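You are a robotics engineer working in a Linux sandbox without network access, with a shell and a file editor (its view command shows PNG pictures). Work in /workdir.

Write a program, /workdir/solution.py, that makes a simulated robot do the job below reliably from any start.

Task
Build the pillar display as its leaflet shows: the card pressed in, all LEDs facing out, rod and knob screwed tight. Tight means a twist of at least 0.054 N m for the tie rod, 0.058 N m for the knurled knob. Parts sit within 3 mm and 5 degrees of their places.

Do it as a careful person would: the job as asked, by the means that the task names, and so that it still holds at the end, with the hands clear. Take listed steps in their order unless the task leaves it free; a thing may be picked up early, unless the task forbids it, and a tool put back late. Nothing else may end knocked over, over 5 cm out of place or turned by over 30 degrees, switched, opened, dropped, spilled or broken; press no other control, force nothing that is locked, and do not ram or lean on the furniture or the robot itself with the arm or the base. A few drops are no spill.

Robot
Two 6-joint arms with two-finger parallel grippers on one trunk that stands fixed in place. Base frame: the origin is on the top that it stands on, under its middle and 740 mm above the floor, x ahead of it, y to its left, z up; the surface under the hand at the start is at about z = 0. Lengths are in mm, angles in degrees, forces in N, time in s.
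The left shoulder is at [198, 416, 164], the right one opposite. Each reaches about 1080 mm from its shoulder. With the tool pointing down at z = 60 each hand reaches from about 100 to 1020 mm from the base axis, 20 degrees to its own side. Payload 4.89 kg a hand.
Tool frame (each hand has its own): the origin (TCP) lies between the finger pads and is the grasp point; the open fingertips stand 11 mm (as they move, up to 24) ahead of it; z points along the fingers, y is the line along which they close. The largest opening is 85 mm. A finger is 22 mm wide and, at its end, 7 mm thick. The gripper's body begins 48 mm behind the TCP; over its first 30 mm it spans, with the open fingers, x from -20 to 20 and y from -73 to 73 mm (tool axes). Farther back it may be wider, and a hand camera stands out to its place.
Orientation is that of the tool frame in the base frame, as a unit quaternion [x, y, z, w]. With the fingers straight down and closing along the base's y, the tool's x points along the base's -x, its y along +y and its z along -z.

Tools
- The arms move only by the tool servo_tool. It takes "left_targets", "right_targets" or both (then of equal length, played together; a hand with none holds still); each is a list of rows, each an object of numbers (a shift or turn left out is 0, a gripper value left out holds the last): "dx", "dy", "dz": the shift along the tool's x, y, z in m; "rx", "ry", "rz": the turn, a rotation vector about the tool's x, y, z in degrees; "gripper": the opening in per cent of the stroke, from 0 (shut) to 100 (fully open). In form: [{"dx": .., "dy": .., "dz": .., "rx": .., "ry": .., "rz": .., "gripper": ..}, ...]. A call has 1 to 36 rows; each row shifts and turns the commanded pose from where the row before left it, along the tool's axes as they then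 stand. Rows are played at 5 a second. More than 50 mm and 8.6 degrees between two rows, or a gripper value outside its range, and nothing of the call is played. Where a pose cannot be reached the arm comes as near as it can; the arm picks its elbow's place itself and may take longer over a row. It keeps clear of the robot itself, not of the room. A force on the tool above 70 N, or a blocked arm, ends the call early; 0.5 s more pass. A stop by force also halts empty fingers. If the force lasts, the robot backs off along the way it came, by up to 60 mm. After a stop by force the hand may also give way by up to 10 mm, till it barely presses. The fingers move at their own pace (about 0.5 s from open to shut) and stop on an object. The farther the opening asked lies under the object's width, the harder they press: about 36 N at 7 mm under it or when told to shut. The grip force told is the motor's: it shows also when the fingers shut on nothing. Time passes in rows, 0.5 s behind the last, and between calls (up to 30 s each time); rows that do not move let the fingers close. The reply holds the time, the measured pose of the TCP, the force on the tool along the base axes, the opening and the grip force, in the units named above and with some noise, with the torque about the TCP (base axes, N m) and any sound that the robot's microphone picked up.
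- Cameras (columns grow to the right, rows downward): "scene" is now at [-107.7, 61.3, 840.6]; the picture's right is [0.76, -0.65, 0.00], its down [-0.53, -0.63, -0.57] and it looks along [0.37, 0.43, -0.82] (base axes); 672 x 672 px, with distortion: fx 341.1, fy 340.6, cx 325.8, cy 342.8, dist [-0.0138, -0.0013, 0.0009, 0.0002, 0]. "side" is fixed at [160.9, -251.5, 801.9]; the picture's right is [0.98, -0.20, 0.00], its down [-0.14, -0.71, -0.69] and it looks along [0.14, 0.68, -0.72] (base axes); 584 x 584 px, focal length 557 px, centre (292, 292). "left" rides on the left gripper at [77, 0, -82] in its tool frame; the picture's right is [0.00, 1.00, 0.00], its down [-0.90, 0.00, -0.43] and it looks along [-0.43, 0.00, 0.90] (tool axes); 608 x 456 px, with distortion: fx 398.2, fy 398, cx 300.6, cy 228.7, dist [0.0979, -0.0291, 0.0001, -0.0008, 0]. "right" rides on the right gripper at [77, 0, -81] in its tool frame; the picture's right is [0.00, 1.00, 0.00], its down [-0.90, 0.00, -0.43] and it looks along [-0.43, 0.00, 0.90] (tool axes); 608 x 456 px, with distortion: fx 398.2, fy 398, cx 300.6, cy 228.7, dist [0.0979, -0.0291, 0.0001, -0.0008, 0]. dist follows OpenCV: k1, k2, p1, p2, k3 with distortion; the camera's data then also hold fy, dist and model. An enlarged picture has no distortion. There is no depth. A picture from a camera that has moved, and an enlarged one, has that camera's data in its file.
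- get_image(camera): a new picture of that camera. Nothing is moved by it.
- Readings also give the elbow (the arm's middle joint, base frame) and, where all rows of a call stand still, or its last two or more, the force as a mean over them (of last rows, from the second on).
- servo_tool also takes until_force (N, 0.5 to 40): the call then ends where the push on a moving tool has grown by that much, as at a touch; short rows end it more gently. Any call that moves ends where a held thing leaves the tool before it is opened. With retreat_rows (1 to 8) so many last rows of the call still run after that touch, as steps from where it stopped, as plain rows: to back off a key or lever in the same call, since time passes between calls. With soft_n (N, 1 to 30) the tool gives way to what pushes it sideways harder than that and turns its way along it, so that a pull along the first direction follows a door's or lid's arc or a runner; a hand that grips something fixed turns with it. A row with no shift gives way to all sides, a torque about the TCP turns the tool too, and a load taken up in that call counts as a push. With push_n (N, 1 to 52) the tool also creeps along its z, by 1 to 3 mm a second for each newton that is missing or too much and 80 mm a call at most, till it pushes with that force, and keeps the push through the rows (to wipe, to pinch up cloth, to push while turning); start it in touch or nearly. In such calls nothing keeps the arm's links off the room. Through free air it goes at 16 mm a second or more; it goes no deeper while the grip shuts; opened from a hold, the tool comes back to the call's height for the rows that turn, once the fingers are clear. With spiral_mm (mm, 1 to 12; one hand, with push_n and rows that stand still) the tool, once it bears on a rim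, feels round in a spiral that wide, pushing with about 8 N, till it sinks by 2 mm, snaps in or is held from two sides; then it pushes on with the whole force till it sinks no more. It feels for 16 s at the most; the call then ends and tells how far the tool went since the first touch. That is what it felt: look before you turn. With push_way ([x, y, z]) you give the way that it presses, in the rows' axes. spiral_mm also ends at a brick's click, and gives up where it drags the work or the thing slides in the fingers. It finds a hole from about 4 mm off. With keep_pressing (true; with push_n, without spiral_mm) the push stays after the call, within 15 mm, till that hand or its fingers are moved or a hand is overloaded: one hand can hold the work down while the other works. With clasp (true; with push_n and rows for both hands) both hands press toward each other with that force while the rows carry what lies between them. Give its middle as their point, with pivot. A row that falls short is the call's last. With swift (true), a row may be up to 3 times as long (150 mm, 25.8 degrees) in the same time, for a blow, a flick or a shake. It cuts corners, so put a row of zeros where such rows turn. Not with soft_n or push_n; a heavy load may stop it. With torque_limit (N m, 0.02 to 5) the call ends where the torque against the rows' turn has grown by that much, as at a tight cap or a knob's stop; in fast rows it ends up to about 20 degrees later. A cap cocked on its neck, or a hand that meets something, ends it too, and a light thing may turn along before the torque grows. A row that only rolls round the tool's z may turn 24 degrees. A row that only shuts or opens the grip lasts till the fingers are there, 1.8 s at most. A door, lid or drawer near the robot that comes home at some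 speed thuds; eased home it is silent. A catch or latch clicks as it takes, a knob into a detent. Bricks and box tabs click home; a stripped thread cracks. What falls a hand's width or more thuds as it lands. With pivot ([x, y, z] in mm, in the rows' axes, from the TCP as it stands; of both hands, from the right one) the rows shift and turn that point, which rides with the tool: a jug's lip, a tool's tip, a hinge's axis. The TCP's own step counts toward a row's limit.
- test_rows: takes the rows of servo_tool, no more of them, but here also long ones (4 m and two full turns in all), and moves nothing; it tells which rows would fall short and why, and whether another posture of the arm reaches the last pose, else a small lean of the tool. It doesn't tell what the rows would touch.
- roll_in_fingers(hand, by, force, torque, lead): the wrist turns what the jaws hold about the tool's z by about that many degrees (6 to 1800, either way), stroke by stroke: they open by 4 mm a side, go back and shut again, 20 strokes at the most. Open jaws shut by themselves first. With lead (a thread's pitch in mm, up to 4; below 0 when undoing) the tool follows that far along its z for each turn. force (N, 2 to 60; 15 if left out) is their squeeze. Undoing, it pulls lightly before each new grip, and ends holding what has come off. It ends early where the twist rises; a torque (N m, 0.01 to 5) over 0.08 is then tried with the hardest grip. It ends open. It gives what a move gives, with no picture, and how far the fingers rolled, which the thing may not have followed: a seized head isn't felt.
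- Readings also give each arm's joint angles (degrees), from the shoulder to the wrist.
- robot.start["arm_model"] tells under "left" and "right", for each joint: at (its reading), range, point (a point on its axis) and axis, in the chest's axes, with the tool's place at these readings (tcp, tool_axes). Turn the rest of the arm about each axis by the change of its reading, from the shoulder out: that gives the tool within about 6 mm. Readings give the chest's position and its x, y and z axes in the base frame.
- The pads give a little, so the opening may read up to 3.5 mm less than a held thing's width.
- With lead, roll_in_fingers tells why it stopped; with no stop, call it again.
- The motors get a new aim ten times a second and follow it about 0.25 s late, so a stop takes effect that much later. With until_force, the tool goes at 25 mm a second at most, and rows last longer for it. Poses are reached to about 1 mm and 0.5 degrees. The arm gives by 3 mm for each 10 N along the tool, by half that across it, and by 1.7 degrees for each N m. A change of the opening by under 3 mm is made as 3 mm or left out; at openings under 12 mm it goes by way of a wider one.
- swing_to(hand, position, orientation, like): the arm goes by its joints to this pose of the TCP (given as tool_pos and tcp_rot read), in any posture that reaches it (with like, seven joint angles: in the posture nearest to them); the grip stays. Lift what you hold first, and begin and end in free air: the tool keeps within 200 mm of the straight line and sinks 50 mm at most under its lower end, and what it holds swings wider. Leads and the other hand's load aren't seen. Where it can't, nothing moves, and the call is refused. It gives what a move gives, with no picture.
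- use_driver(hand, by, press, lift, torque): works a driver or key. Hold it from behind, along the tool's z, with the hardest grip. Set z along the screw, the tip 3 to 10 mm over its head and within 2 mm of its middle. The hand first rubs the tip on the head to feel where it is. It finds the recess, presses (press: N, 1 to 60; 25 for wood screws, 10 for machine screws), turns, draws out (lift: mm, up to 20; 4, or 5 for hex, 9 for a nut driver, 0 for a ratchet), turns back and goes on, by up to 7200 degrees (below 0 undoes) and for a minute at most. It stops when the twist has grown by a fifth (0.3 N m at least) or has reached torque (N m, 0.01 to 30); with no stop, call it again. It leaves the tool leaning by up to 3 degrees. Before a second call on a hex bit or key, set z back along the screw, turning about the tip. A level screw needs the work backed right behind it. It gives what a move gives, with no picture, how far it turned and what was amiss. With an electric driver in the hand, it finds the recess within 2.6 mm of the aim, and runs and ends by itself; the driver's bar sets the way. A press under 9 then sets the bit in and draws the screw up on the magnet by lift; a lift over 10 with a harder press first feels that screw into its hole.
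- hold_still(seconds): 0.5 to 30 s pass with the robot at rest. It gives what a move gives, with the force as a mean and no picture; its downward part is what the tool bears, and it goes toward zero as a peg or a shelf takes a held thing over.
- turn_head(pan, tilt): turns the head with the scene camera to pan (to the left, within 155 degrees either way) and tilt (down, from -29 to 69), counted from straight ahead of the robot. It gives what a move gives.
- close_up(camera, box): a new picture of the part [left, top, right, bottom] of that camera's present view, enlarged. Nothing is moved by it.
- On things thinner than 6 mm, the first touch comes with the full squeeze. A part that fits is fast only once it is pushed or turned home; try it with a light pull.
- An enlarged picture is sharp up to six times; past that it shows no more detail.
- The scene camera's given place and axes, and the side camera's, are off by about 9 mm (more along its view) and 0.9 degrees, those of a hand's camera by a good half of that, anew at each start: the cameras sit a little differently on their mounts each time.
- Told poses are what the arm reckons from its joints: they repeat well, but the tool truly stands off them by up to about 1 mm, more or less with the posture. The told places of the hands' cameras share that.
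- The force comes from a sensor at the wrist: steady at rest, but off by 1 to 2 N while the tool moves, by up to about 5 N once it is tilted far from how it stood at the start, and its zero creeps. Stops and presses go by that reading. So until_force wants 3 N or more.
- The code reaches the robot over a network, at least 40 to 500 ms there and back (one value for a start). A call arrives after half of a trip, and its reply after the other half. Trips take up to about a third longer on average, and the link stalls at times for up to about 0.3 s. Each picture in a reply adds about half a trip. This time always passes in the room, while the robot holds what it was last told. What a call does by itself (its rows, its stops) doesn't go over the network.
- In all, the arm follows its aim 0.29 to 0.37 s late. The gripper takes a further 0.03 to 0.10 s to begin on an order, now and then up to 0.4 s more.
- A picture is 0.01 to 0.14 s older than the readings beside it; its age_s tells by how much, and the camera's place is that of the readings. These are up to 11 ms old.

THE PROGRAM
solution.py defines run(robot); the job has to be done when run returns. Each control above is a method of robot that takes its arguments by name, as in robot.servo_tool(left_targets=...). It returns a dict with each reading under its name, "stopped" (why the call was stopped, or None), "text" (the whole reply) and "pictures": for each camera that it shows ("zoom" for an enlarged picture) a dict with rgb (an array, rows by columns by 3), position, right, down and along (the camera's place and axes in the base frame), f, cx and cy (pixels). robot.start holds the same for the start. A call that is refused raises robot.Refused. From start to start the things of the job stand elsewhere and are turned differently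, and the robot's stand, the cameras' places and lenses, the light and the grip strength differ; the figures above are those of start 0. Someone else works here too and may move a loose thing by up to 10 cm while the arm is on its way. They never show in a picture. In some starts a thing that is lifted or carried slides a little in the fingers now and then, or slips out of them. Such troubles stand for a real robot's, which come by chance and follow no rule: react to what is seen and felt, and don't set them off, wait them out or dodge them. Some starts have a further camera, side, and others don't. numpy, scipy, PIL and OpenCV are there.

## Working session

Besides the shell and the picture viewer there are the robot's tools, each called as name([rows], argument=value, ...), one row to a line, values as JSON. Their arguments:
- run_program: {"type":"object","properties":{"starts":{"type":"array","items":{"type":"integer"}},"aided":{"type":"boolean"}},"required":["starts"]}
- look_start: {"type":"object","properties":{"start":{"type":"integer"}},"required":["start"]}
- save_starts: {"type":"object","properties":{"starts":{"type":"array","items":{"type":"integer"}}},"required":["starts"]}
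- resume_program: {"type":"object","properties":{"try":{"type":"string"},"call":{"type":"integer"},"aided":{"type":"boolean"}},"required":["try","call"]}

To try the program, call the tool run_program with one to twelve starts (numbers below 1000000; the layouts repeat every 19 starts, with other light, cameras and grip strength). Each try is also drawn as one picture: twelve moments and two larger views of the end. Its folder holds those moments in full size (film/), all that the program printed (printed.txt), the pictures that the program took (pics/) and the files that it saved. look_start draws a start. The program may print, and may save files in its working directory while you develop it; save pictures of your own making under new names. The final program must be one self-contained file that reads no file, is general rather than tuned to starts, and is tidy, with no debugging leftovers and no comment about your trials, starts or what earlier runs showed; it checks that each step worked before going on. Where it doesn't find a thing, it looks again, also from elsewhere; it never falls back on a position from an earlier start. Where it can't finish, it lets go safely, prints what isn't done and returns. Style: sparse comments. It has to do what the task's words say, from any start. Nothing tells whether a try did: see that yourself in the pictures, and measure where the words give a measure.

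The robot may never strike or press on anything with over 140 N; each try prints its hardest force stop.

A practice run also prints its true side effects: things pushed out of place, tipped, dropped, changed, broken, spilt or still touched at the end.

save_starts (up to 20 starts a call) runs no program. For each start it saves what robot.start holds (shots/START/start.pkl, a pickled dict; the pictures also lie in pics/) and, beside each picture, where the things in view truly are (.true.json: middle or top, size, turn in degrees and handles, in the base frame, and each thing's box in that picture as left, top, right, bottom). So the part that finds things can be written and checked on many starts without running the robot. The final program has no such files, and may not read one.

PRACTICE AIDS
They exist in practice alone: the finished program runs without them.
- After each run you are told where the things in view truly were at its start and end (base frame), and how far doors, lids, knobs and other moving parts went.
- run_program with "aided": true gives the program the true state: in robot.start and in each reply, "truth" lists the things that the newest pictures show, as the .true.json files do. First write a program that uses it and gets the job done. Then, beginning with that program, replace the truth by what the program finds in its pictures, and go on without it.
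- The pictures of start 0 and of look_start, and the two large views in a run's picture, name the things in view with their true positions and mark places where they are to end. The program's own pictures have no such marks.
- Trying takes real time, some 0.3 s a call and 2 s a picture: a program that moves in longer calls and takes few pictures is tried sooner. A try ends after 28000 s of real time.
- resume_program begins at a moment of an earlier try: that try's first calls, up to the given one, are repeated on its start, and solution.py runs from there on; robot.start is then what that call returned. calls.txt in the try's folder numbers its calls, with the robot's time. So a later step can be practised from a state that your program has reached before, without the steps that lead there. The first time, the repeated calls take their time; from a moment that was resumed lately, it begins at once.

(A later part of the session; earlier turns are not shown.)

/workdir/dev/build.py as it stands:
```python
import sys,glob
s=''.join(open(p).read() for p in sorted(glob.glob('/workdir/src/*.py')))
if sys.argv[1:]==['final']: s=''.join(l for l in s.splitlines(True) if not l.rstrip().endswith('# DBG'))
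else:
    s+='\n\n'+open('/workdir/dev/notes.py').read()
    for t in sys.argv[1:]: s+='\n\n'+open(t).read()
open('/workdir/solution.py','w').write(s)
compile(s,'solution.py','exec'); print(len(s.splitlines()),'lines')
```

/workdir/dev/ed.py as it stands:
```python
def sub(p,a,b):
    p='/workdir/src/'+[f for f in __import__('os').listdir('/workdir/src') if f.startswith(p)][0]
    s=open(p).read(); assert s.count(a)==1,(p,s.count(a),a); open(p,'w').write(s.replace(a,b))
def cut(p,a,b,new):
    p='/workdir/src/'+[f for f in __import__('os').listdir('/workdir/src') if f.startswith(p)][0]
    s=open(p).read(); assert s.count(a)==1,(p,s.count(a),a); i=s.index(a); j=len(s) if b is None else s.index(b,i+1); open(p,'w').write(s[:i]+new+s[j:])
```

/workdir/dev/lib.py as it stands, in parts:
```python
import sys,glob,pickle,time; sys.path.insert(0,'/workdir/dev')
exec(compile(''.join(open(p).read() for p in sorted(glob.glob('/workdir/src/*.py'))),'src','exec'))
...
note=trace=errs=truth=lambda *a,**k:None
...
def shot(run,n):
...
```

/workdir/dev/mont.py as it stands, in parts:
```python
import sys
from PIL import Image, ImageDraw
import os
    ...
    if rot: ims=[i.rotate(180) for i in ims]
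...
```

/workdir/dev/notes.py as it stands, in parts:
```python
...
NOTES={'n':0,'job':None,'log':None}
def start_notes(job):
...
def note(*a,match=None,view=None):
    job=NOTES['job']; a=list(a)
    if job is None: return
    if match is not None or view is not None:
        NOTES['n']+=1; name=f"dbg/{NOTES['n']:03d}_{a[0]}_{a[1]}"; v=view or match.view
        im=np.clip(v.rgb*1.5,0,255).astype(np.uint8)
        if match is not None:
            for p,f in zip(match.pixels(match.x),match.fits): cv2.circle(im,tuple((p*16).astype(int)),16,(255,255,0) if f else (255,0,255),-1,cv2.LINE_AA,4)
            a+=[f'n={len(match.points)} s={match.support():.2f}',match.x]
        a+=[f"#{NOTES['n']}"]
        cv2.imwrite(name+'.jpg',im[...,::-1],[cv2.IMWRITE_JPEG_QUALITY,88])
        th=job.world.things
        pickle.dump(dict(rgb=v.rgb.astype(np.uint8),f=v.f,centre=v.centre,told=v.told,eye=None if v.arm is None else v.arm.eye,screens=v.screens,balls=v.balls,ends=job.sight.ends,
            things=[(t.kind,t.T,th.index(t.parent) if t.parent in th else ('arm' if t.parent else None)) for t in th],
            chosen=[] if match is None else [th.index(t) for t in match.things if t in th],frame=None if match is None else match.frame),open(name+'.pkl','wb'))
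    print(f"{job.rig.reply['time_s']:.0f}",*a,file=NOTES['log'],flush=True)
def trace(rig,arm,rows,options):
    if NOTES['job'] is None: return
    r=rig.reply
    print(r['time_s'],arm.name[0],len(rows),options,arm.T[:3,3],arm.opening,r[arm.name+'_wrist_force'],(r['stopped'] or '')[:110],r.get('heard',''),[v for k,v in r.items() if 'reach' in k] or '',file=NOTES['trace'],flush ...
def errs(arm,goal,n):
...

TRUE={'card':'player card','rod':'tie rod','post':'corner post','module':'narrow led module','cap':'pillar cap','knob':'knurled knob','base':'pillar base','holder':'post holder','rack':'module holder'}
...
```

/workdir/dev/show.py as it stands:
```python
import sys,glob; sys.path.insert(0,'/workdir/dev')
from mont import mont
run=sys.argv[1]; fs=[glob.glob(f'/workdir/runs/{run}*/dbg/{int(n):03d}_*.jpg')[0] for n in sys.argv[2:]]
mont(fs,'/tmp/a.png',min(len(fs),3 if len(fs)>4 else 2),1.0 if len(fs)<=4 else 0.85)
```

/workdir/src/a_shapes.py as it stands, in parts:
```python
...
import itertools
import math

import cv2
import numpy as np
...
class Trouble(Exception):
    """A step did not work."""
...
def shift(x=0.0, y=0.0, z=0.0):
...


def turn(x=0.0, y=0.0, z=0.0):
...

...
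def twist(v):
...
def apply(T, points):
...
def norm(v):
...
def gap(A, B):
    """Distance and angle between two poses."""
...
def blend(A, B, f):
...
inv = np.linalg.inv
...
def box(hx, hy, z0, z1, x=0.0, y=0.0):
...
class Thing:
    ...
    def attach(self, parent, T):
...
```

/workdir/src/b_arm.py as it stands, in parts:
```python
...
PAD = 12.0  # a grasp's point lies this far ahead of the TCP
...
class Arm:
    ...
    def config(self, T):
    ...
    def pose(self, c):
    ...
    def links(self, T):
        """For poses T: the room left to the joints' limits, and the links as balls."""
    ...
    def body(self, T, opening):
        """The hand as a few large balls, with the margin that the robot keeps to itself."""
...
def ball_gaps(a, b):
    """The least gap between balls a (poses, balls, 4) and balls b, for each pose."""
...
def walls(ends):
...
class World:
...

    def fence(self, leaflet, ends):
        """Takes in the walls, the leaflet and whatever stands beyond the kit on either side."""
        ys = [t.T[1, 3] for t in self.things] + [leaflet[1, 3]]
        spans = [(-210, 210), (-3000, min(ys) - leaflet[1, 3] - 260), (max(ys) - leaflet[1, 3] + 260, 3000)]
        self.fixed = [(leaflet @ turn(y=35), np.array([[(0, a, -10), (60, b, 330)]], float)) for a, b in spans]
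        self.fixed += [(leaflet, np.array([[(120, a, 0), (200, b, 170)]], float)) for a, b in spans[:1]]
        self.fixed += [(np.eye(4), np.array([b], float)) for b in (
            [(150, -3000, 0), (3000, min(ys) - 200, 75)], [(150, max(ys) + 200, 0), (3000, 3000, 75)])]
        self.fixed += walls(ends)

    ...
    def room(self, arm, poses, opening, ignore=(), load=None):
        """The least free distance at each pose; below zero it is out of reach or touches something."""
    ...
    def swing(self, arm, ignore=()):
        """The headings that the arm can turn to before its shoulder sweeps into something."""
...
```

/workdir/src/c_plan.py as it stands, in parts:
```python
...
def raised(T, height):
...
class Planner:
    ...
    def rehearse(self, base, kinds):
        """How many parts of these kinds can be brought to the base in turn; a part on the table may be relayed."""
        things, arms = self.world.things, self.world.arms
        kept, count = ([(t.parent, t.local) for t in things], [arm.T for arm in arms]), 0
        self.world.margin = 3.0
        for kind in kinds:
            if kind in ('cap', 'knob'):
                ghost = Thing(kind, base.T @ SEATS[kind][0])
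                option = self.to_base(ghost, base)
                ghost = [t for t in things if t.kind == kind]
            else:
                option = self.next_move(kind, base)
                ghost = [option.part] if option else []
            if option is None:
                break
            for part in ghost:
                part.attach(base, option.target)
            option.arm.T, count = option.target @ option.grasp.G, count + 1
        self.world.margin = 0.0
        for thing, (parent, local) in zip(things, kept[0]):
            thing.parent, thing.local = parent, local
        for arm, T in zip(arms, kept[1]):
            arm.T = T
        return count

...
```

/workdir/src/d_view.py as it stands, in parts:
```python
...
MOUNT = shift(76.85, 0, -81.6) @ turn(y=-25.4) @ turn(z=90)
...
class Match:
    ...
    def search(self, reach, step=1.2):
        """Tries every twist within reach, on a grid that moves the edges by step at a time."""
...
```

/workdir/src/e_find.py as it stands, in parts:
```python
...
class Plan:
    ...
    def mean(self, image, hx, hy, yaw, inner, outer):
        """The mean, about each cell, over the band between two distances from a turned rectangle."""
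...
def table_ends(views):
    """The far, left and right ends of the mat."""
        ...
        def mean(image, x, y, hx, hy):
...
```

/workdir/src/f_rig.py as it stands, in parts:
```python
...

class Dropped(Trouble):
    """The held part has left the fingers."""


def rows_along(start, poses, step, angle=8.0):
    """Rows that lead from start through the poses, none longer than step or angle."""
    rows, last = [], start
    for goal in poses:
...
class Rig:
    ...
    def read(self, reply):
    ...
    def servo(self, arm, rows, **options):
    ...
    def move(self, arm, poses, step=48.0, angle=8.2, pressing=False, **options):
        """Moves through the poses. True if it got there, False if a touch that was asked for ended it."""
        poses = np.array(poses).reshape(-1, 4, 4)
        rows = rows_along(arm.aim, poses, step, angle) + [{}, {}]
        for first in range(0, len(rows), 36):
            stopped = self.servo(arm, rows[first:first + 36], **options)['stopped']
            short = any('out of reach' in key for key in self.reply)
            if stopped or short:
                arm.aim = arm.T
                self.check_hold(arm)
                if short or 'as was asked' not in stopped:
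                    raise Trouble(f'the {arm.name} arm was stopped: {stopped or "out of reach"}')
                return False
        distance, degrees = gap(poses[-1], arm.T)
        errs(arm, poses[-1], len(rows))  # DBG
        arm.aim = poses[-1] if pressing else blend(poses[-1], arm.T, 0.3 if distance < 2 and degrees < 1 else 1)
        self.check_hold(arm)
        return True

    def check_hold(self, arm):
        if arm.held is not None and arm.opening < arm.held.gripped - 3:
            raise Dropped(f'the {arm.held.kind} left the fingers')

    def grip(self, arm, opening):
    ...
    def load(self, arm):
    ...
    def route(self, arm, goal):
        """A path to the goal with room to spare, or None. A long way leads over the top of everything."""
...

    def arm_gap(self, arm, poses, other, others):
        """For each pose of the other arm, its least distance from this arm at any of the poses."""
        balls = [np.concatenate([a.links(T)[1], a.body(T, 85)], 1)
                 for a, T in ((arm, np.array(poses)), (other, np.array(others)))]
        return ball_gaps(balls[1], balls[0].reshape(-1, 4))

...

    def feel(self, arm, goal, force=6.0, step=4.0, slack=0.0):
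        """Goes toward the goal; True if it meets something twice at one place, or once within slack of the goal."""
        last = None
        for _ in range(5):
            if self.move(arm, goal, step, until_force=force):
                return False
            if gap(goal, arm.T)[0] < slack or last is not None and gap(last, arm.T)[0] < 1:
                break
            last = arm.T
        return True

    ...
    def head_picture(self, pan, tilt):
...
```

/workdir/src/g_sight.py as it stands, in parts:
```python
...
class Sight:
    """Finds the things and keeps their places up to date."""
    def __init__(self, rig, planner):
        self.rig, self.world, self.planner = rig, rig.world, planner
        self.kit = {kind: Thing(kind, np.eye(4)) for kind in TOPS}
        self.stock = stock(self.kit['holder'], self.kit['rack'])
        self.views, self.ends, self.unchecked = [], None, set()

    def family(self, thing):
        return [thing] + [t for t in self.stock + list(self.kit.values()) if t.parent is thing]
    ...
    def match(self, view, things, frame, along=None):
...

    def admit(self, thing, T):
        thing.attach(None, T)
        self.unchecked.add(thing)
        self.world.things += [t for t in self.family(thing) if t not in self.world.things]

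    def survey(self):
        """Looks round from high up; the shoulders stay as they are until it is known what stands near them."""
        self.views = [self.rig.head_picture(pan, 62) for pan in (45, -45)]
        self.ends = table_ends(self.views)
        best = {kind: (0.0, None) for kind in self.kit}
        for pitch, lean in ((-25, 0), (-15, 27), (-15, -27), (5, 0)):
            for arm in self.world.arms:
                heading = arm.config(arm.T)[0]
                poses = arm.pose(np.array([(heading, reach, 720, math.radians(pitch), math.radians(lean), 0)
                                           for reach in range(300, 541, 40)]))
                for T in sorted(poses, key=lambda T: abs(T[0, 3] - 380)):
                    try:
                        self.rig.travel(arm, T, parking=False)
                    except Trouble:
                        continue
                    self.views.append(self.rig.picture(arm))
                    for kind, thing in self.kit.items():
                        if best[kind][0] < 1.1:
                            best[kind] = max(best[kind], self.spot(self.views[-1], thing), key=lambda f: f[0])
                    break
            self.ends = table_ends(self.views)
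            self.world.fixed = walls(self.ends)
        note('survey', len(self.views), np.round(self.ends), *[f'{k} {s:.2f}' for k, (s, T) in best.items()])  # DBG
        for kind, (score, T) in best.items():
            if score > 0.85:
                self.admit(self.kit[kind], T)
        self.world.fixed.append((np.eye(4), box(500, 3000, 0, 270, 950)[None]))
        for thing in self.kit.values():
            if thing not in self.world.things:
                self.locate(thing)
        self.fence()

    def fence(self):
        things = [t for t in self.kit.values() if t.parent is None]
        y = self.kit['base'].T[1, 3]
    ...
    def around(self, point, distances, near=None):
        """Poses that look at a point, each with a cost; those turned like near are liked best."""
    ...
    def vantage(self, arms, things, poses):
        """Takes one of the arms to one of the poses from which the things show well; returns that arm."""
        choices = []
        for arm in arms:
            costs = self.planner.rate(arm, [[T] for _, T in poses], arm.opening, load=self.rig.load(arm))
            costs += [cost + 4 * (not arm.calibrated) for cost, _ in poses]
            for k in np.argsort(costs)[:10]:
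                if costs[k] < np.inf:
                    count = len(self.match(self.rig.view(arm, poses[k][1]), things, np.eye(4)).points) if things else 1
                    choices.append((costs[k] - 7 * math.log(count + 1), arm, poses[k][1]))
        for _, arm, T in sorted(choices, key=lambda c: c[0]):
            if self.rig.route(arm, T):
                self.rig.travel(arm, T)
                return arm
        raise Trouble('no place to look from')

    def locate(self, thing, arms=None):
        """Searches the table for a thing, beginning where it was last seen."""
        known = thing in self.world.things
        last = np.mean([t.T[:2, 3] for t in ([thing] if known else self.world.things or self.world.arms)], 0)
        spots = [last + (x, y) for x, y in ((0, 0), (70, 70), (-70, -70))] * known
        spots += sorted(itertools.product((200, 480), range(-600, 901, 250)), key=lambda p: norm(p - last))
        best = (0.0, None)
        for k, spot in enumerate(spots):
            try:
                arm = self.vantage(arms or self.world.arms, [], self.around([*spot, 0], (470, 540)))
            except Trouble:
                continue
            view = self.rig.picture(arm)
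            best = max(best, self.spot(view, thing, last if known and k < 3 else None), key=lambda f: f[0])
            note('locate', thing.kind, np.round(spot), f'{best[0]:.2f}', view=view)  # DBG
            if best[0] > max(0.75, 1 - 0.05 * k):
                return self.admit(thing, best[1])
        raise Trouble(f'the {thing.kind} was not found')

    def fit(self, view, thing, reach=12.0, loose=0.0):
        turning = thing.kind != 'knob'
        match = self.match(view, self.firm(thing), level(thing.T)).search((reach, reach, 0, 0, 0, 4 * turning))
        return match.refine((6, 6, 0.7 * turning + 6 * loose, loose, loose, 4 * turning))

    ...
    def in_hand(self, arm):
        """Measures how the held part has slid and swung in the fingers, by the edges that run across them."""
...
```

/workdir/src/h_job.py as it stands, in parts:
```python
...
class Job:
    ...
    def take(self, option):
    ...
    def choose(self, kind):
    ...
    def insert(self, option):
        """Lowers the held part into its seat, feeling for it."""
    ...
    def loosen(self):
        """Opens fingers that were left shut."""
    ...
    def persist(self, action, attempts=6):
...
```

```bash
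cd /workdir && cat > /tmp/e.py <<'E'
import sys; sys.path.insert(0,'/workdir/dev')
from ed import *
sub('f',"""            if stopped or short:
                arm.aim = arm.T
                self.check_hold(arm)
                if short or 'as was asked' not in stopped:
                    raise Trouble(f'the {arm.name} arm was stopped: {stopped or "out of reach"}')
                return False
        distance, degrees = gap(poses[-1], arm.T)
        errs(arm, poses[-1], len(rows))  # DBG
        arm.aim = poses[-1] if pressing else blend(poses[-1], arm.T, 0.3 if distance < 2 and degrees < 1 else 1)
        self.check_hold(arm)
        return True

    def check_hold(self, arm):
        if arm.held is not None and arm.opening < arm.held.gripped - 3:
            raise Dropped(f'the {arm.held.kind} left the fingers')
""","""            if stopped or short:
                break
        distance, degrees = gap(poses[-1], arm.T)
        errs(arm, poses[-1], len(rows)) if not stopped else 0  # DBG
        close = distance < 2 and degrees < 1 and not stopped
        arm.aim = poses[-1] if pressing and not stopped else blend(poses[-1], arm.T, 0.3 if close else 1)
        if arm.held is not None and (arm.opening < 0.8 or 'left the tool' in (stopped or '')):
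            raise Dropped(f'the {arm.held.kind} left the fingers')
        if short or not stopped and distance > 7:
            self.world.margin = min(self.world.margin + 3, 9)
            raise Trouble(f'the {arm.name} arm fell short')
        if stopped and 'as was asked' not in stopped:
            raise Trouble(f'the {arm.name} arm was stopped: {stopped}')
        return not stopped
""")
sub('c',"        self.world.margin = 3.0\n","        self.world.margin += 3\n")
sub('c',"        self.world.margin = 0.0\n","        self.world.margin -= 3\n")
cut('f',"    def arm_gap(","    def feel(",'''    def arm_gap(self, arm, poses, others):
        """For each pose of the other arm, its least distance from this arm at any of the poses."""
        balls = [np.concatenate([a.links(T)[1], a.body(T, 85)], 1)
                 for a, T in ((arm, np.array(poses)), (self.world.other(arm), np.array(others)))]
        return ball_gaps(balls[1], balls[0].reshape(-1, 4))

    def in_the_way(self, arm, path):
        """Whether the other arm stands too near a path of this one."""
        other = [self.world.other(arm).T]
        return self.arm_gap(arm, path, other)[0] < min(25, self.arm_gap(arm, [arm.T], other)[0] - 1)

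    def park(self, arm, poses):
        """Takes an arm up and away from poses of the other one; False if it has no way there."""
        heading, (low, high) = arm.config(arm.T)[0], self.world.swing(arm)
        spots = np.array([(h, r, z, 0, 0, 0) for h in np.r_[heading, np.radians(np.arange(-120, 121, 10))]
                          if low <= h <= high for r in (300, 420, 540, 660) for z in (640, 760)]).reshape(-1, 6)
        parked = arm.pose(spots)
        apart = np.array([self.arm_gap(arm, [T], poses).min() for T in parked])
        cost = np.maximum(150 - apart, 0) + 25 * np.abs(spots[:, 0] - heading) + np.abs(spots[:, 1] - 420) / 20
        cost[self.world.room(arm, parked, arm.opening, load=self.load(arm)) < 5] = np.inf
        for k in np.argsort(cost)[:16]:
            path = self.route(arm, parked[k]) if cost[k] < np.inf else None
            if path and not self.in_the_way(arm, path):
                self.move(arm, path)
                return True
        return False

    def travel(self, arm, goal, parking=True):
        """Goes to the goal by a free path; the arms make way for each other in turn."""
        other = self.world.other(arm)
        for attempt in range(3):
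            path = self.route(arm, goal)
            if path and not self.in_the_way(arm, path):
                steps = list(zip([arm.aim] + path, path))[-2:] if goal[2, 3] < 300 else []
                return self.move(arm, path[:len(path) - len(steps)]
                                 + [blend(a, b, f) for a, b in steps for f in (0.34, 0.67, 1)])
            if not (path and parking and attempt < 2):
                break
            if not self.park(other, [arm.T] + path[::-2]):
                self.park(arm, [other.T])
                self.park(other, [arm.T] + (self.route(arm, goal) or path)[::-2])
        raise NoWay(f'the {arm.name} arm has no free path')

''')
sub('f','''class Dropped(Trouble):
    """The held part has left the fingers."""
''','''class Dropped(Trouble):
    """The held part has left the fingers."""


class NoWay(Trouble):
    """No free path leads to a pose."""
''')
sub('g',"""        for _, arm, T in sorted(choices, key=lambda c: c[0]):
            if self.rig.route(arm, T):
                self.rig.travel(arm, T)
                return arm
""","""        for _, arm, T in sorted(choices, key=lambda c: c[0]):
            with suppress(NoWay):
                self.rig.travel(arm, T)
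                return arm
""")
sub('g',"""            if self.rig.route(arm, T):
                self.rig.travel(arm, T)
                matches""","""            with suppress(NoWay):
                self.rig.travel(arm, T)
                matches""")
sub('a',"import math\n","import math\nfrom contextlib import suppress\n")
cut('g',"    def admit(","    def fence(",'''    def admit(self, thing, T):
        thing.attach(None, T)
        self.unchecked.add(thing)
        self.sought.pop(thing, None)
        self.world.things += [t for t in self.family(thing) if t not in self.world.things]

    def scan(self, arm, centre=None):
        """Takes a picture and keeps the likeliest place so far of each thing that is sought."""
        self.views.append(self.rig.picture(arm))
        for thing, best in self.sought.items():
            if best[0] < 1.1:
                self.sought[thing] = max(best, self.spot(self.views[-1], thing, centre), key=lambda f: f[0])

    def survey(self):
        """Looks round from high up; the shoulders stay as they are until it is known what stands near them."""
        self.views = [self.rig.head_picture(pan, 62) for pan in (45, -45)]
        self.ends = table_ends(self.views)
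        for pitch, lean in ((-25, 0), (-15, 27), (-15, -27), (5, 0)):
            for arm in self.world.arms:
                heading = arm.config(arm.T)[0]
                poses = arm.pose(np.array([(heading, reach, 720, math.radians(pitch), math.radians(lean), 0)
                                           for reach in range(300, 541, 40)]))
                for T in sorted(poses, key=lambda T: abs(T[0, 3] - 380)):
                    with suppress(Trouble):
                        self.rig.travel(arm, T, parking=False)
                        self.scan(arm)
                        break
            self.ends = table_ends(self.views)
            self.world.fixed = walls(self.ends)
        note('survey', len(self.views), np.round(self.ends), *[f'{t.kind} {s:.2f}' for t, (s, T) in self.sought.items()])  # DBG
        for thing, (score, T) in list(self.sought.items()):
            if score > 0.85:
                self.admit(thing, T)
        self.world.fixed.append((np.eye(4), box(500, 3000, 0, 270, 950)[None]))
        while self.sought:
            self.locate(next(iter(self.sought)))
        self.fence()

''')
sub('g',"""        self.views, self.ends, self.unchecked = [], None, set()
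""","""        self.views, self.ends, self.unchecked = [], None, set()
        self.sought = {thing: (0.0, None) for thing in self.kit.values()}
""")
cut('g',"    def locate(","    def fit(",'''    def locate(self, thing, arms=None):
        """Searches the table for a thing, beginning where it was last seen and ending close by the shoulders."""
        known, arms = thing in self.world.things, arms or self.world.arms
        last = np.mean([t.T[:2, 3] for t in ([thing] if known else self.world.things or arms)], 0)
        spots = [(last + (d, d), arms, last) for d in (0, 70, -70) if known]
        for xs, ys, teams in (((200, 480), range(-600, 901, 250), [arms]),
                              ((130, 340), range(-725, 901, 250), [[arm] for arm in arms])):
            spots += [(p, team, None) for p in sorted(itertools.product(xs, ys), key=lambda p: norm(p - last))
                      for team in teams]
        self.sought.setdefault(thing, (0.0, None))
        for k, (spot, team, centre) in enumerate(spots):
            score, T = self.sought[thing]
            if score > max(0.75, 1.05 - 0.05 * k):
                return self.admit(thing, T)
            with suppress(NoWay):
                self.scan(self.vantage(team, [], self.around([*spot, 0], (470, 540))), centre)
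                note('locate', thing.kind, np.round(spot), f'{self.sought[thing][0]:.2f}', view=self.views[-1])  # DBG
        del self.sought[thing]
        raise Trouble(f'the {thing.kind} was not found')

''')
sub('g',"raise Trouble('no place to look from')","raise NoWay('no place to look from')")
E
python3 /tmp/e.py && cat > dev/hand_test.py <<'E'
import sys,re; sys.path.insert(0,'/workdir/dev')
import lib
from lib import *
def samples(pats):
    for pat in pats:
      for d in sorted(glob.glob(f'/workdir/runs/{pat}*')):
        for l in open(d+'/log.txt'):
            w=l.split()
            if w[1]!='hand' or 'TRUE [' not in l: continue
            B=[np.array([float(x) for x in b.split()]) for b in re.findall(r'\[([^\]]*)\]',l)]
            yield d.split('/')[-1],int(w[-1][1:]),B[0],B[1],int(re.search(r'tilt (\d+)',l).group(1))
class R:
    def __init__(s,v): s.v=v
    def picture(s,*a): s.v.screens=list(s.v.screens)+[None]; return s.v
def one(run,n,dv,tr,tilt,narrow=False):
    v,th,ch,d=shot(run+'/../'+run,n); part=ch[0]; arm=v.arm; arm.held=part
    mid=part.shape.bounds.mean(0); true=apply(part.T,mid+tr)
    part.attach(arm,part.T@inv(twist(dv))); part.gripped=10; arm.opening=8.5 if narrow else 10
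    part.first=part.local
    s=Sight.__new__(Sight); s.rig=R(v); t0=time.time(); sup=s.in_hand(arm)
    e=(true-apply(part.T,mid))@part.T[:3,:3]
    return part.kind,sup,e,math.degrees(math.acos(min(1,part.T[2,2]))),time.time()-t0
if __name__=='__main__':
    S={}
    for run,n,dv,tr,tilt in samples(sys.argv[1:]):
        k,sup,e,t,dt=one(run,n,dv,tr,tilt)
        S.setdefault(k,[]).append((sup,dt))
        if np.abs(e).max()>1.6 or abs(t-tilt)>2 or abs(dv[2]+tr[2])>4: print(run,n,k,f'slide {dv[2]+tr[2]:.0f} sup {sup:.2f} err',e,f'tilt {t:.1f}/{tilt}')
    for k,v in S.items(): print(k,len(v),np.percentile(np.array(v)[:,0],[0,10,50]),np.mean(v,0)[1].round(2))
E
python3 dev/hand_test.py 030 032
```

```text
030_start15 20 card slide -0 sup 0.75 err [ 1.7 -0.4 -0.4] tilt 0.1/1
030_start15 44 post slide 1 sup 1.06 err [1.8 0.5 1.5] tilt 0.3/0
030_start15 83 module slide -2 sup 0.54 err [-0.2   0.9  -2.37] tilt 0.2/1
030_start15 95 knob slide 0 sup 0.83 err [-0.29 -1.6   0.9 ] tilt 0.5/1
030_start9 24 rod slide -0 sup 0.63 err [-5.99  6.21 -0.38] tilt 5.3/8
030_start9 26 rod slide -2 sup 0.70 err [-5.89  5.61 -2.49] tilt 0.3/7
030_start9 44 post slide -5 sup 0.92 err [-0.8 -0.1 -0.5] tilt 0.2/0
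030_start9 78 module slide -7 sup 0.45 err [-1.35  0.6  -1.87] tilt 0.2/1
032_start38 74 module slide -1 sup 0.56 err [0.2 0.4 5.3] tilt 0.0/0
032_start41 31 card slide -8 sup 0.46 err [-0.77  0.1   1.68] tilt 0.7/2
032_start41 33 card slide 2 sup 0.58 err [-1.1 -0.4  1.7] tilt 0.7/2
032_start41 44 card slide -6 sup 0.42 err [-0.5  -0.1   2.29] tilt 4.0/5
032_start41 109 module slide -26 sup 0.36 err [  4.02  -2.5  -25.54] tilt 0.6/7
032_start41 111 module slide -27 sup 0.34 err [  3.49  -4.7  -26.62] tilt 0.1/9
032_start43 42 post slide -21 sup 0.86 err [0.2  0.5  0.09] tilt 0.3/0
card 32 [0.42 0.6  0.86] 0.49
rod 15 [0.63 0.76 0.98] 0.54
post 58 [0.86 1.01 1.07] 0.51
module 56 [0.34 0.46 0.59] 0.54
cap 13 [0.86 0.9  0.99] 0.28
knob 13 [0.64 0.65 0.74] 0.29
```

```bash
cd /workdir && sed -n '/choose rod/,/choose post/p' runs/030_start9/log.txt | cut -c1-170; python3 dev/show.py 030_start9 21 23 24 26
```

```text
178 choose rod left 0.3 [ 0.  0. 26.]
185 look holder n=82 s=0.95 [-0.59 -0.06  0.05  0.    0.    0.09] #20
190 pin rod 0.00 n=162 s=0.84 [ 0.51 -0.4   0.35  2.18 -1.59  0.  ] #21
190 tint 1.0
198 seize rod False 12.0 [0.06 0.37 0.69 0.27 0.14 0.1 ] [ 0.13 -0.22  0.83]
200 dropped rod [312.94 335.51  59.63]
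202 trouble the rod left the fingers
202 choose rod left 0.6 [ 0.  0. 26.]
207 look holder n=83 s=0.95 [ 0.21  0.01 -0.02  0.    0.    0.02] #22
212 pin rod 0.00 n=162 s=0.43 [ 0.23  0.14  0.06  2.39 -0.79  0.  ] #23
212 tint 1.0
220 seize rod False 11.5 [ 0.64 -0.12  0.58 -0.    0.01 -0.05] [0.03 0.11 0.55]
222 hand rod 0.60 0.60 [-0.64  0.67  0.25  0.29  0.29 -0.02] TRUE [-6.   6.2 -0.4] tilt 8 n=27 s=0.45 [ 0.16  0.    0.25  0.   -0.41  0.  ] #24
229 look base n=278 s=0.83 [-0.24 -0.01 -0.39  0.    0.    0.06] #25
229 hand rod 0.70 0.70 [-0.41  0.41  0.03  0.17  0.18 -0.  ] TRUE [-5.9  5.6 -2.5] tilt 7 n=27 s=0.55 [ 0.11  0.    0.03  0.   -0.25  0.  ] #26
235 over rod (0, 0) [-0.34 -1.21 12.59 -0.16 -0.01  0.13]
238 touch rod True [-0.46 -0.45  8.79 -0.06 -0.06  0.13] [-0.7  0.   1.2]
243 turned 8.9 [0.   0.45 3.21]
246 pull 0.67 4.3100000000000005
318 roll None 900.0 [383.7 126.5 148.1] None 0.2909802347052394
378 roll None 900.0 [383.4 126.3 145. ] None 0.290879599022225
405 roll the twist at the wrist rose to the torque asked for 294.0 [383.6 126.8 143.9] None -1.6833082822266048
417 roll the twist at the wrist rose to the torque asked for 0.0 [383.8 127.2 143.8] None -1.7547682313533883
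420 seated rod TRUE [-0.7 -0.8  0.3] tilt 0 n=159 s=0.87 [0.16 0.02 0.46 0.07 0.06 0.  ] #27
420 choose post left 0.3 [-38. -38.  14.]
```

View /tmp/a.png

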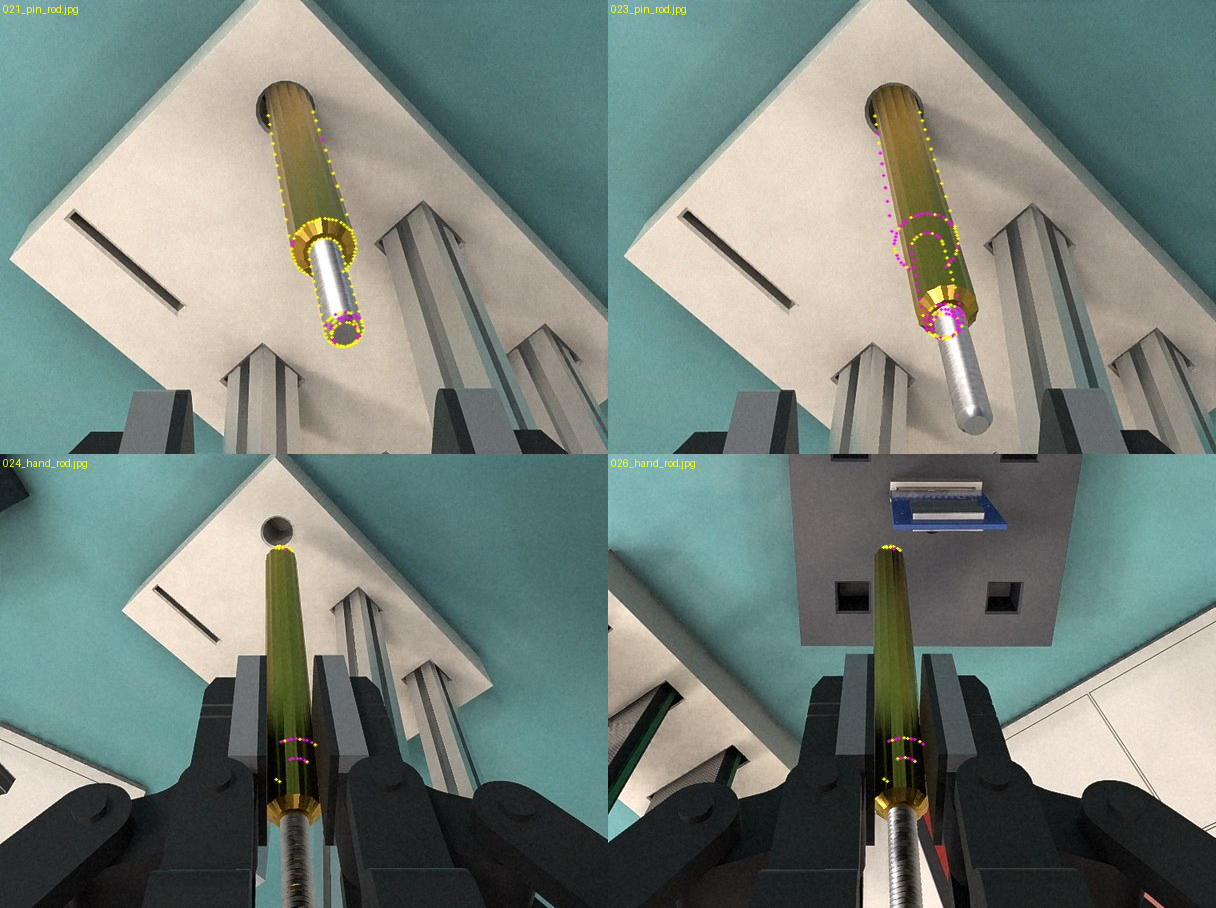

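```bash
cd /workdir && python3 - <<'E'
s=open('dev/notes.py').read()
s=s.replace("frame=None if match is None else match.frame)","frame=None if match is None else match.frame,truth=NOTES.get('truth'),extra=NOTES.get('extra'))")
s=s.replace("[v for k,v in r.items() if 'reach' in k] or ''","{k:v for k,v in r.items() if k not in rig.robot.start and k not in ('heard','stopped','truth') and 'mean' not in k} or ''")
open('dev/notes.py','w').write(s)
E
cat > dev/drops.py <<'E'
import copy
def where(part):
    t=NOTES.get('truth') or []
    if isinstance(t,dict): t=t.get('things',[])
    return [x for x in t if x['name']==TRUE[part.kind]]
def run(robot):
    job=Job(robot); start_notes(job); rig,sight,world=job.rig,job.sight,job.world
    rng=np.random.default_rng(int(abs(robot.start['right_tool_pos'][1])*10))
    sight.survey(); job.persist(job.prepare)
    for kind in ('card','rod','post','post','module','module','post','module','cap'):
        for n in range(3):
            try:
                o=job.choose(kind); part,arm=o.part,o.arm; G=o.grasp.G
                s=rng.uniform(0.3,1)*{'card':20,'rod':45,'post':29,'module':25,'cap':8,'knob':8}[kind]; w=rng.uniform(-7,7)*(kind in('card','module','post','rod'))
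                o.grasp=copy.copy(o.grasp); o.grasp.G=shift(z=s)@G@shift(z=PAD)@turn(y=w)@shift(z=-PAD)
                if kind=='rod' and s>26: o.grasp.width=6
                if kind=='card' and s>17: o.grasp.width=3.5
                home=part.T
                job.take(o); true=part.local; part.local=inv(G); part.gripped={'rod':12,'card':7,'post':15,'module':13}.get(kind,arm.opening)
                NOTES['extra']=dict(true=arm.T@true,before=part.T,opening=arm.opening,gripped=part.gripped)
                sight.in_hand(arm); part.local=true; NOTES['extra']=None
                h=rng.choice([0,40,80,130]); side=rng.uniform(-1,1,2)*(60 if n==2 else 1.5)
                rig.move(arm,[raised(arm.aim,h if n<2 else 130),shift(*side,h if n<2 else 130)@arm.aim],20)
                arm.held=None; fell=part.T
                rig.servo(arm,[{'gripper':(arm.opening+3)/0.852},{},{},{},{},{},{},{}]); arm.shut=False
                part.parent,part.local=part.home
                rig.grip(arm,85)
                world.things.remove(part)
                used=[]
                for k,(dx,dy) in enumerate(((0,0),(90,0),(-45,80),(-45,-80))):
                    cams=[(c+norm((T@MOUNT)[:2,3]-fell[:2,3]-(1.8*dx,1.8*dy))/20,T) for c,T in sight.around([*fell[:2,3],20],(400,460))]
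                    with suppress(NoWay):
                        a=sight.vantage([arm],[],cams); v=rig.picture(a)
                        NOTES['extra']=dict(kind=kind,fell=fell,home=home,k=k)
                        c=[x for x in where(part) if all(norm(np.array(x['centre'])-apply(t.T,t.shape.bounds.mean(0)))>9 for t in world.things if t.kind==kind)]
                        mid=apply(home,part.shape.bounds.mean(0))
                        back=any(norm(np.array(x['centre'])-mid)<14 and x.get('tilt',0)<14 for x in c)
                        note('drop',kind,k,'h',round(fell[2,3]),'back' if back else [(np.round(np.array(x['centre'])-(*mid[:2],0)),x.get('tilt')) for x in c],view=v)
                        if back: break
                NOTES['extra']=None
                if not back: break
                world.things.append(part)
            except Trouble as t:
                note('trouble',t)
                for a in world.arms:
                    if a.held: p=a.held; a.held=None; p.parent,p.local=p.home
                job.loosen()
    print(NOTES['truth'][:3])
E
python3 dev/build.py dev/drops.py
```

```text
1843 lines
```

run_program(starts=[45,47,51,52], aided=true)

```text
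start 45: the program ran to its end; ended at 753 s after 390 calls; force stops 0; side effects: pillar module was dropped, not set down; pillar rod was dropped, not set down; pillar post was dropped, not set down; pillar module was dropped, not set down; pillar module was dropped, not set down; pillar post was dropped, not set down; picture: runs/034_start45/film.png
truly, at the start (base frame, mm): pillar base middle [418.0, -95.0, 21.0], turned 78.0 degrees; corner post middle [290.0, 220.0, 75.0], turned -76.0 degrees; corner post middle [303.0, 167.0, 75.0], turned -76.0 degrees; corner post middle [352.0, 236.0, 75.0], turned -76.0 degrees; corner post middle [365.0, 182.0, 75.0], turned -76.0 degrees; narrow led module middle [219.0, -266.0, 64.0], turned -82.0 degrees; narrow led module middle [273.0, -258.0, 64.0], turned -82.0 degrees; narrow led module middle [326.0, -250.0, 64.0], turned -82.0 degrees; narrow led module middle [380.0, -242.0, 64.0], turned -82.0 degrees; pillar cap middle [261.0, -435.0, 13.0], turned 17.0 degrees; player card middle [379.0, 129.0, 34.0], turned -76.0 degrees; tie rod middle [313.0, 115.0, 83.0], turned -76.0 degrees; knurled knob middle [181.0, -73.0, 9.0], turned 85.0 degrees; pillar leaflet middle [620.0, -73.0, 133.0], turned -90.0 degrees; carrying handle middle [471.0, -620.0, 26.0], turned -90.0 degrees; side lock middle [409.0, -588.0, 16.0], turned -90.0 degrees
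truly, at the end (base frame, mm): pillar base middle [418.0, -95.0, 21.0], turned 78.0 degrees; corner post middle [335.0, 279.0, 71.0], turned -75.0 degrees; corner post middle [349.0, 197.0, 99.0], turned -75.0 degrees; corner post middle [355.0, 250.0, 99.0], turned -79.0 degrees; corner post middle [365.0, 182.0, 75.0], turned -76.0 degrees; narrow led module middle [231.0, -284.0, 57.0], turned -88.0 degrees; narrow led module middle [283.0, -327.0, 28.0], turned 9.0 degrees; narrow led module middle [283.0, -184.0, 27.0], turned -128.0 degrees; narrow led module middle [386.0, -241.0, 64.0], turned -81.0 degrees; pillar cap middle [238.0, -508.0, 20.0], turned 11.0 degrees; player card middle [378.0, 134.0, 41.0], turned -76.0 degrees; tie rod middle [326.0, 111.0, 82.0], turned -87.0 degrees; knurled knob middle [181.0, -73.0, 9.0], turned 85.0 degrees; magnet foot middle [258.0, -620.0, 18.0], turned -90.0 degrees; magnet foot middle [258.0, -566.0, 18.0], turned -90.0 degrees; locating pin middle [258.0, -676.0, 20.0], turned -90.0 degrees
[{'name': 'pillar base', 'centre': [418.0, -95.0, 21.0], 'size': [130.0, 130.0, 42.0], 'yaw': 78.0, 'tilt': 0, 'foot_top_z': [0.0, 42.0]}, {'name': 'corner post', 'centre': [335.0, 279.0, 71.0], 'size': [15.0, 15.0, 141.0], 'yaw': -75.0, 'tilt': 0, 'foot_top_z': [0.0, 141.0]}, {'name': 'corner post', 'centre': [349.0, 197.0, 99.0], 'size': [15.0, 15.0, 141.0], 'yaw': -75.0, 'tilt': 0, 'foot_top_z': [28.0, 169.0]}]

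start 47: the program ran to its end; ended at 829 s after 396 calls; force stops 0; side effects: pillar module was dropped, not set down; pillar module was dropped, not set down; pillar post was dropped, not set down; pillar post was dropped, not set down; pillar post was dropped, not set down; picture: runs/034_start47/film.png
truly, at the start (base frame, mm): pillar base middle [384.0, 127.0, 21.0], turned 53.0 degrees; corner post middle [345.0, 440.0, 75.0], turned -106.0 degrees; corner post middle [330.0, 387.0, 75.0], turned -106.0 degrees; corner post middle [407.0, 423.0, 75.0], turned -106.0 degrees; corner post middle [392.0, 370.0, 75.0], turned -106.0 degrees; narrow led module middle [322.0, -73.0, 64.0], turned -92.0 degrees; narrow led module middle [376.0, -75.0, 64.0], turned -92.0 degrees; narrow led module middle [430.0, -77.0, 64.0], turned -92.0 degrees; narrow led module middle [484.0, -78.0, 64.0], turned -92.0 degrees; pillar cap middle [213.0, -157.0, 13.0], turned -178.0 degrees; player card middle [377.0, 317.0, 34.0], turned -106.0 degrees; tie rod middle [312.0, 337.0, 83.0], turned -106.0 degrees; knurled knob middle [217.0, 0.0, 9.0], turned -54.0 degrees; post holder middle [361.0, 379.0, 14.0], turned -106.0 degrees; module holder middle [403.0, -76.0, 14.0], turned -92.0 degrees; pillar leaflet middle [624.0, 140.0, 133.0], turned -90.0 degrees
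truly, at the end (base frame, mm): pillar base middle [384.0, 127.0, 21.0], turned 53.0 degrees; corner post middle [392.0, 427.0, 99.0], turned -106.0 degrees; corner post middle [284.0, 415.0, 71.0], turned -106.0 degrees; corner post middle [407.0, 423.0, 75.0], turned -106.0 degrees; corner post middle [399.0, 339.0, 99.0], turned -105.0 degrees; narrow led module middle [263.0, -103.0, 18.0], turned 11.0 degrees; narrow led module middle [260.0, -48.0, 28.0], turned -109.0 degrees; narrow led module middle [434.0, -75.0, 64.0], turned -92.0 degrees; narrow led module middle [488.0, -77.0, 64.0], turned -92.0 degrees; pillar cap middle [213.0, -157.0, 13.0], turned -178.0 degrees; player card middle [453.0, 256.0, 4.0], turned -109.0 degrees; tie rod middle [326.0, 316.0, 87.0], turned -102.0 degrees; knurled knob middle [212.0, 12.0, 9.0], turned -55.0 degrees; magnet foot middle [258.0, -364.0, 18.0], turned -90.0 degrees; module holder middle [407.0, -74.0, 14.0], turned -92.0 degrees; magnet foot middle [312.0, -364.0, 18.0], turned -90.0 degrees
[{'name': 'pillar base', 'centre': [384.0, 127.0, 21.0], 'size': [130.0, 130.0, 42.0], 'yaw': 53.0, 'tilt': 0, 'foot_top_z': [0.0, 42.0]}, {'name': 'corner post', 'centre': [392.0, 427.0, 99.0], 'size': [15.0, 15.0, 141.0], 'yaw': -106.0, 'tilt': 0, 'foot_top_z': [28.0, 169.0]}, {'name': 'corner post', 'centre': [284.0, 415.0, 71.0], 'size': [15.0, 15.0, 141.0], 'yaw': -106.0, 'tilt': 0, 'foot_top_z': [0.0, 141.0]}]

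start 51: the program ran to its end; ended at 914 s after 429 calls; force stops 0; side effects: pillar cap was dropped, not set down; pillar module was dropped, not set down; pillar rod was dropped, not set down; pillar post was dropped, not set down; pillar module was dropped, not set down; pillar post was dropped, not set down; picture: runs/034_start51/film.png
truly, at the start (base frame, mm): pillar base middle [210.0, 121.0, 21.0], turned -27.0 degrees; corner post middle [395.0, 304.0, 75.0], turned -89.0 degrees; corner post middle [396.0, 249.0, 75.0], turned -89.0 degrees; corner post middle [459.0, 305.0, 75.0], turned -89.0 degrees; corner post middle [460.0, 250.0, 75.0], turned -89.0 degrees; narrow led module middle [303.0, -74.0, 64.0], turned -87.0 degrees; narrow led module middle [357.0, -71.0, 64.0], turned -87.0 degrees; narrow led module middle [411.0, -68.0, 64.0], turned -87.0 degrees; narrow led module middle [465.0, -65.0, 64.0], turned -87.0 degrees; pillar cap middle [197.0, -219.0, 13.0], turned -175.0 degrees; player card middle [462.0, 195.0, 34.0], turned -89.0 degrees; tie rod middle [395.0, 195.0, 83.0], turned -89.0 degrees; knurled knob middle [454.0, 117.0, 9.0], turned 18.0 degrees; module holder middle [384.0, -69.0, 14.0], turned -87.0 degrees; carrying handle middle [471.0, -420.0, 26.0], turned -90.0 degrees; pillar leaflet middle [622.0, 137.0, 133.0], turned -91.0 degrees
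truly, at the end (base frame, mm): pillar base middle [210.0, 121.0, 21.0], turned -27.0 degrees; corner post middle [382.0, 414.0, 8.0], turned 180.0 degrees; corner post middle [453.0, 229.0, 67.0], turned 91.0 degrees; corner post middle [445.0, 339.0, 71.0], turned -93.0 degrees; corner post middle [464.0, 251.0, 75.0], turned -89.0 degrees; narrow led module middle [256.0, -77.0, 26.0], turned -89.0 degrees; narrow led module middle [409.0, 30.0, 22.0], turned -4.0 degrees; narrow led module middle [377.0, -68.0, 88.0], turned -89.0 degrees; narrow led module middle [465.0, -65.0, 64.0], turned -87.0 degrees; pillar cap middle [173.0, -267.0, 13.0], turned -177.0 degrees; player card middle [462.0, 190.0, 41.0], turned -89.0 degrees; tie rod middle [416.0, 188.0, 87.0], turned -96.0 degrees; knurled knob middle [454.0, 117.0, 9.0], turned 18.0 degrees; magnet foot middle [258.0, -364.0, 18.0], turned -90.0 degrees; magnet foot middle [312.0, -364.0, 18.0], turned -90.0 degrees; magnet foot middle [258.0, -420.0, 18.0], turned -90.0 degrees
[{'name': 'pillar base', 'centre': [210.0, 121.0, 21.0], 'size': [130.0, 130.0, 42.0], 'yaw': -27.0, 'tilt': 0, 'foot_top_z': [0.0, 42.0]}, {'name': 'corner post', 'centre': [382.0, 414.0, 8.0], 'size': [15.0, 15.0, 141.0], 'yaw': 180.0, 'tilt': 90, 'foot_top_z': [0.0, 15.0]}, {'name': 'corner post', 'centre': [453.0, 229.0, 67.0], 'size': [15.0, 15.0, 141.0], 'yaw': 91.0, 'tilt': 64, 'foot_top_z': [27.0, 106.0]}]

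start 52: the program ran to its end; ended at 962 s after 437 calls; force stops 0; side effects: pillar module was dropped, not set down; pillar post was dropped, not set down; pillar cap was dropped, not set down; pillar post was dropped, not set down; pillar rod was dropped, not set down; pillar module was dropped, not set down; picture: runs/034_start52/film.png
truly, at the start (base frame, mm): pillar base middle [218.0, 65.0, 21.0], turned -93.0 degrees; corner post middle [197.0, 319.0, 75.0], turned -77.0 degrees; corner post middle [209.0, 266.0, 75.0], turned -77.0 degrees; corner post middle [259.0, 334.0, 75.0], turned -77.0 degrees; corner post middle [272.0, 280.0, 75.0], turned -77.0 degrees; narrow led module middle [132.0, -146.0, 64.0], turned -64.0 degrees; narrow led module middle [181.0, -122.0, 64.0], turned -64.0 degrees; narrow led module middle [229.0, -98.0, 64.0], turned -64.0 degrees; narrow led module middle [278.0, -74.0, 64.0], turned -64.0 degrees; pillar cap middle [174.0, -307.0, 13.0], turned 175.0 degrees; player card middle [284.0, 227.0, 34.0], turned -77.0 degrees; tie rod middle [218.0, 213.0, 83.0], turned -77.0 degrees; knurled knob middle [364.0, -294.0, 9.0], turned 134.0 degrees; pillar leaflet middle [475.0, 24.0, 133.0], turned -97.0 degrees; carrying handle middle [421.0, -470.0, 26.0], turned -90.0 degrees; lock holder middle [385.0, -470.0, 7.0], turned -90.0 degrees
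truly, at the end (base frame, mm): pillar base middle [218.0, 65.0, 21.0], turned -93.0 degrees; corner post middle [253.0, 283.0, 99.0], turned -74.0 degrees; corner post middle [231.0, 293.0, 99.0], turned -98.0 degrees; corner post middle [197.0, 461.0, 8.0], turned 108.0 degrees; corner post middle [270.0, 280.0, 75.0], turned -77.0 degrees; narrow led module middle [14.0, -115.0, 7.0], turned -155.0 degrees; narrow led module middle [245.0, -257.0, 7.0], turned 26.0 degrees; narrow led module middle [281.0, -218.0, 19.0], turned 122.0 degrees; narrow led module middle [278.0, -74.0, 64.0], turned -64.0 degrees; pillar cap middle [199.0, -286.0, 27.0], turned -165.0 degrees; player card middle [268.0, 215.0, 32.0], turned -77.0 degrees; tie rod middle [113.0, 269.0, 6.0], turned -141.0 degrees; knurled knob middle [364.0, -294.0, 9.0], turned 134.0 degrees; magnet foot middle [208.0, -414.0, 18.0], turned -90.0 degrees; magnet foot middle [262.0, -414.0, 18.0], turned -90.0 degrees; magnet foot middle [208.0, -470.0, 18.0], turned -90.0 degrees
[{'name': 'pillar base', 'centre': [218.0, 65.0, 21.0], 'size': [130.0, 130.0, 42.0], 'yaw': -93.0, 'tilt': 0, 'foot_top_z': [0.0, 42.0]}, {'name': 'corner post', 'centre': [253.0, 283.0, 99.0], 'size': [15.0, 15.0, 141.0], 'yaw': -74.0, 'tilt': 0, 'foot_top_z': [28.0, 169.0]}, {'name': 'corner post', 'centre': [231.0, 293.0, 99.0], 'size': [15.0, 15.0, 141.0], 'yaw': -98.0, 'tilt': 0, 'foot_top_z': [28.0, 169.0]}]
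```

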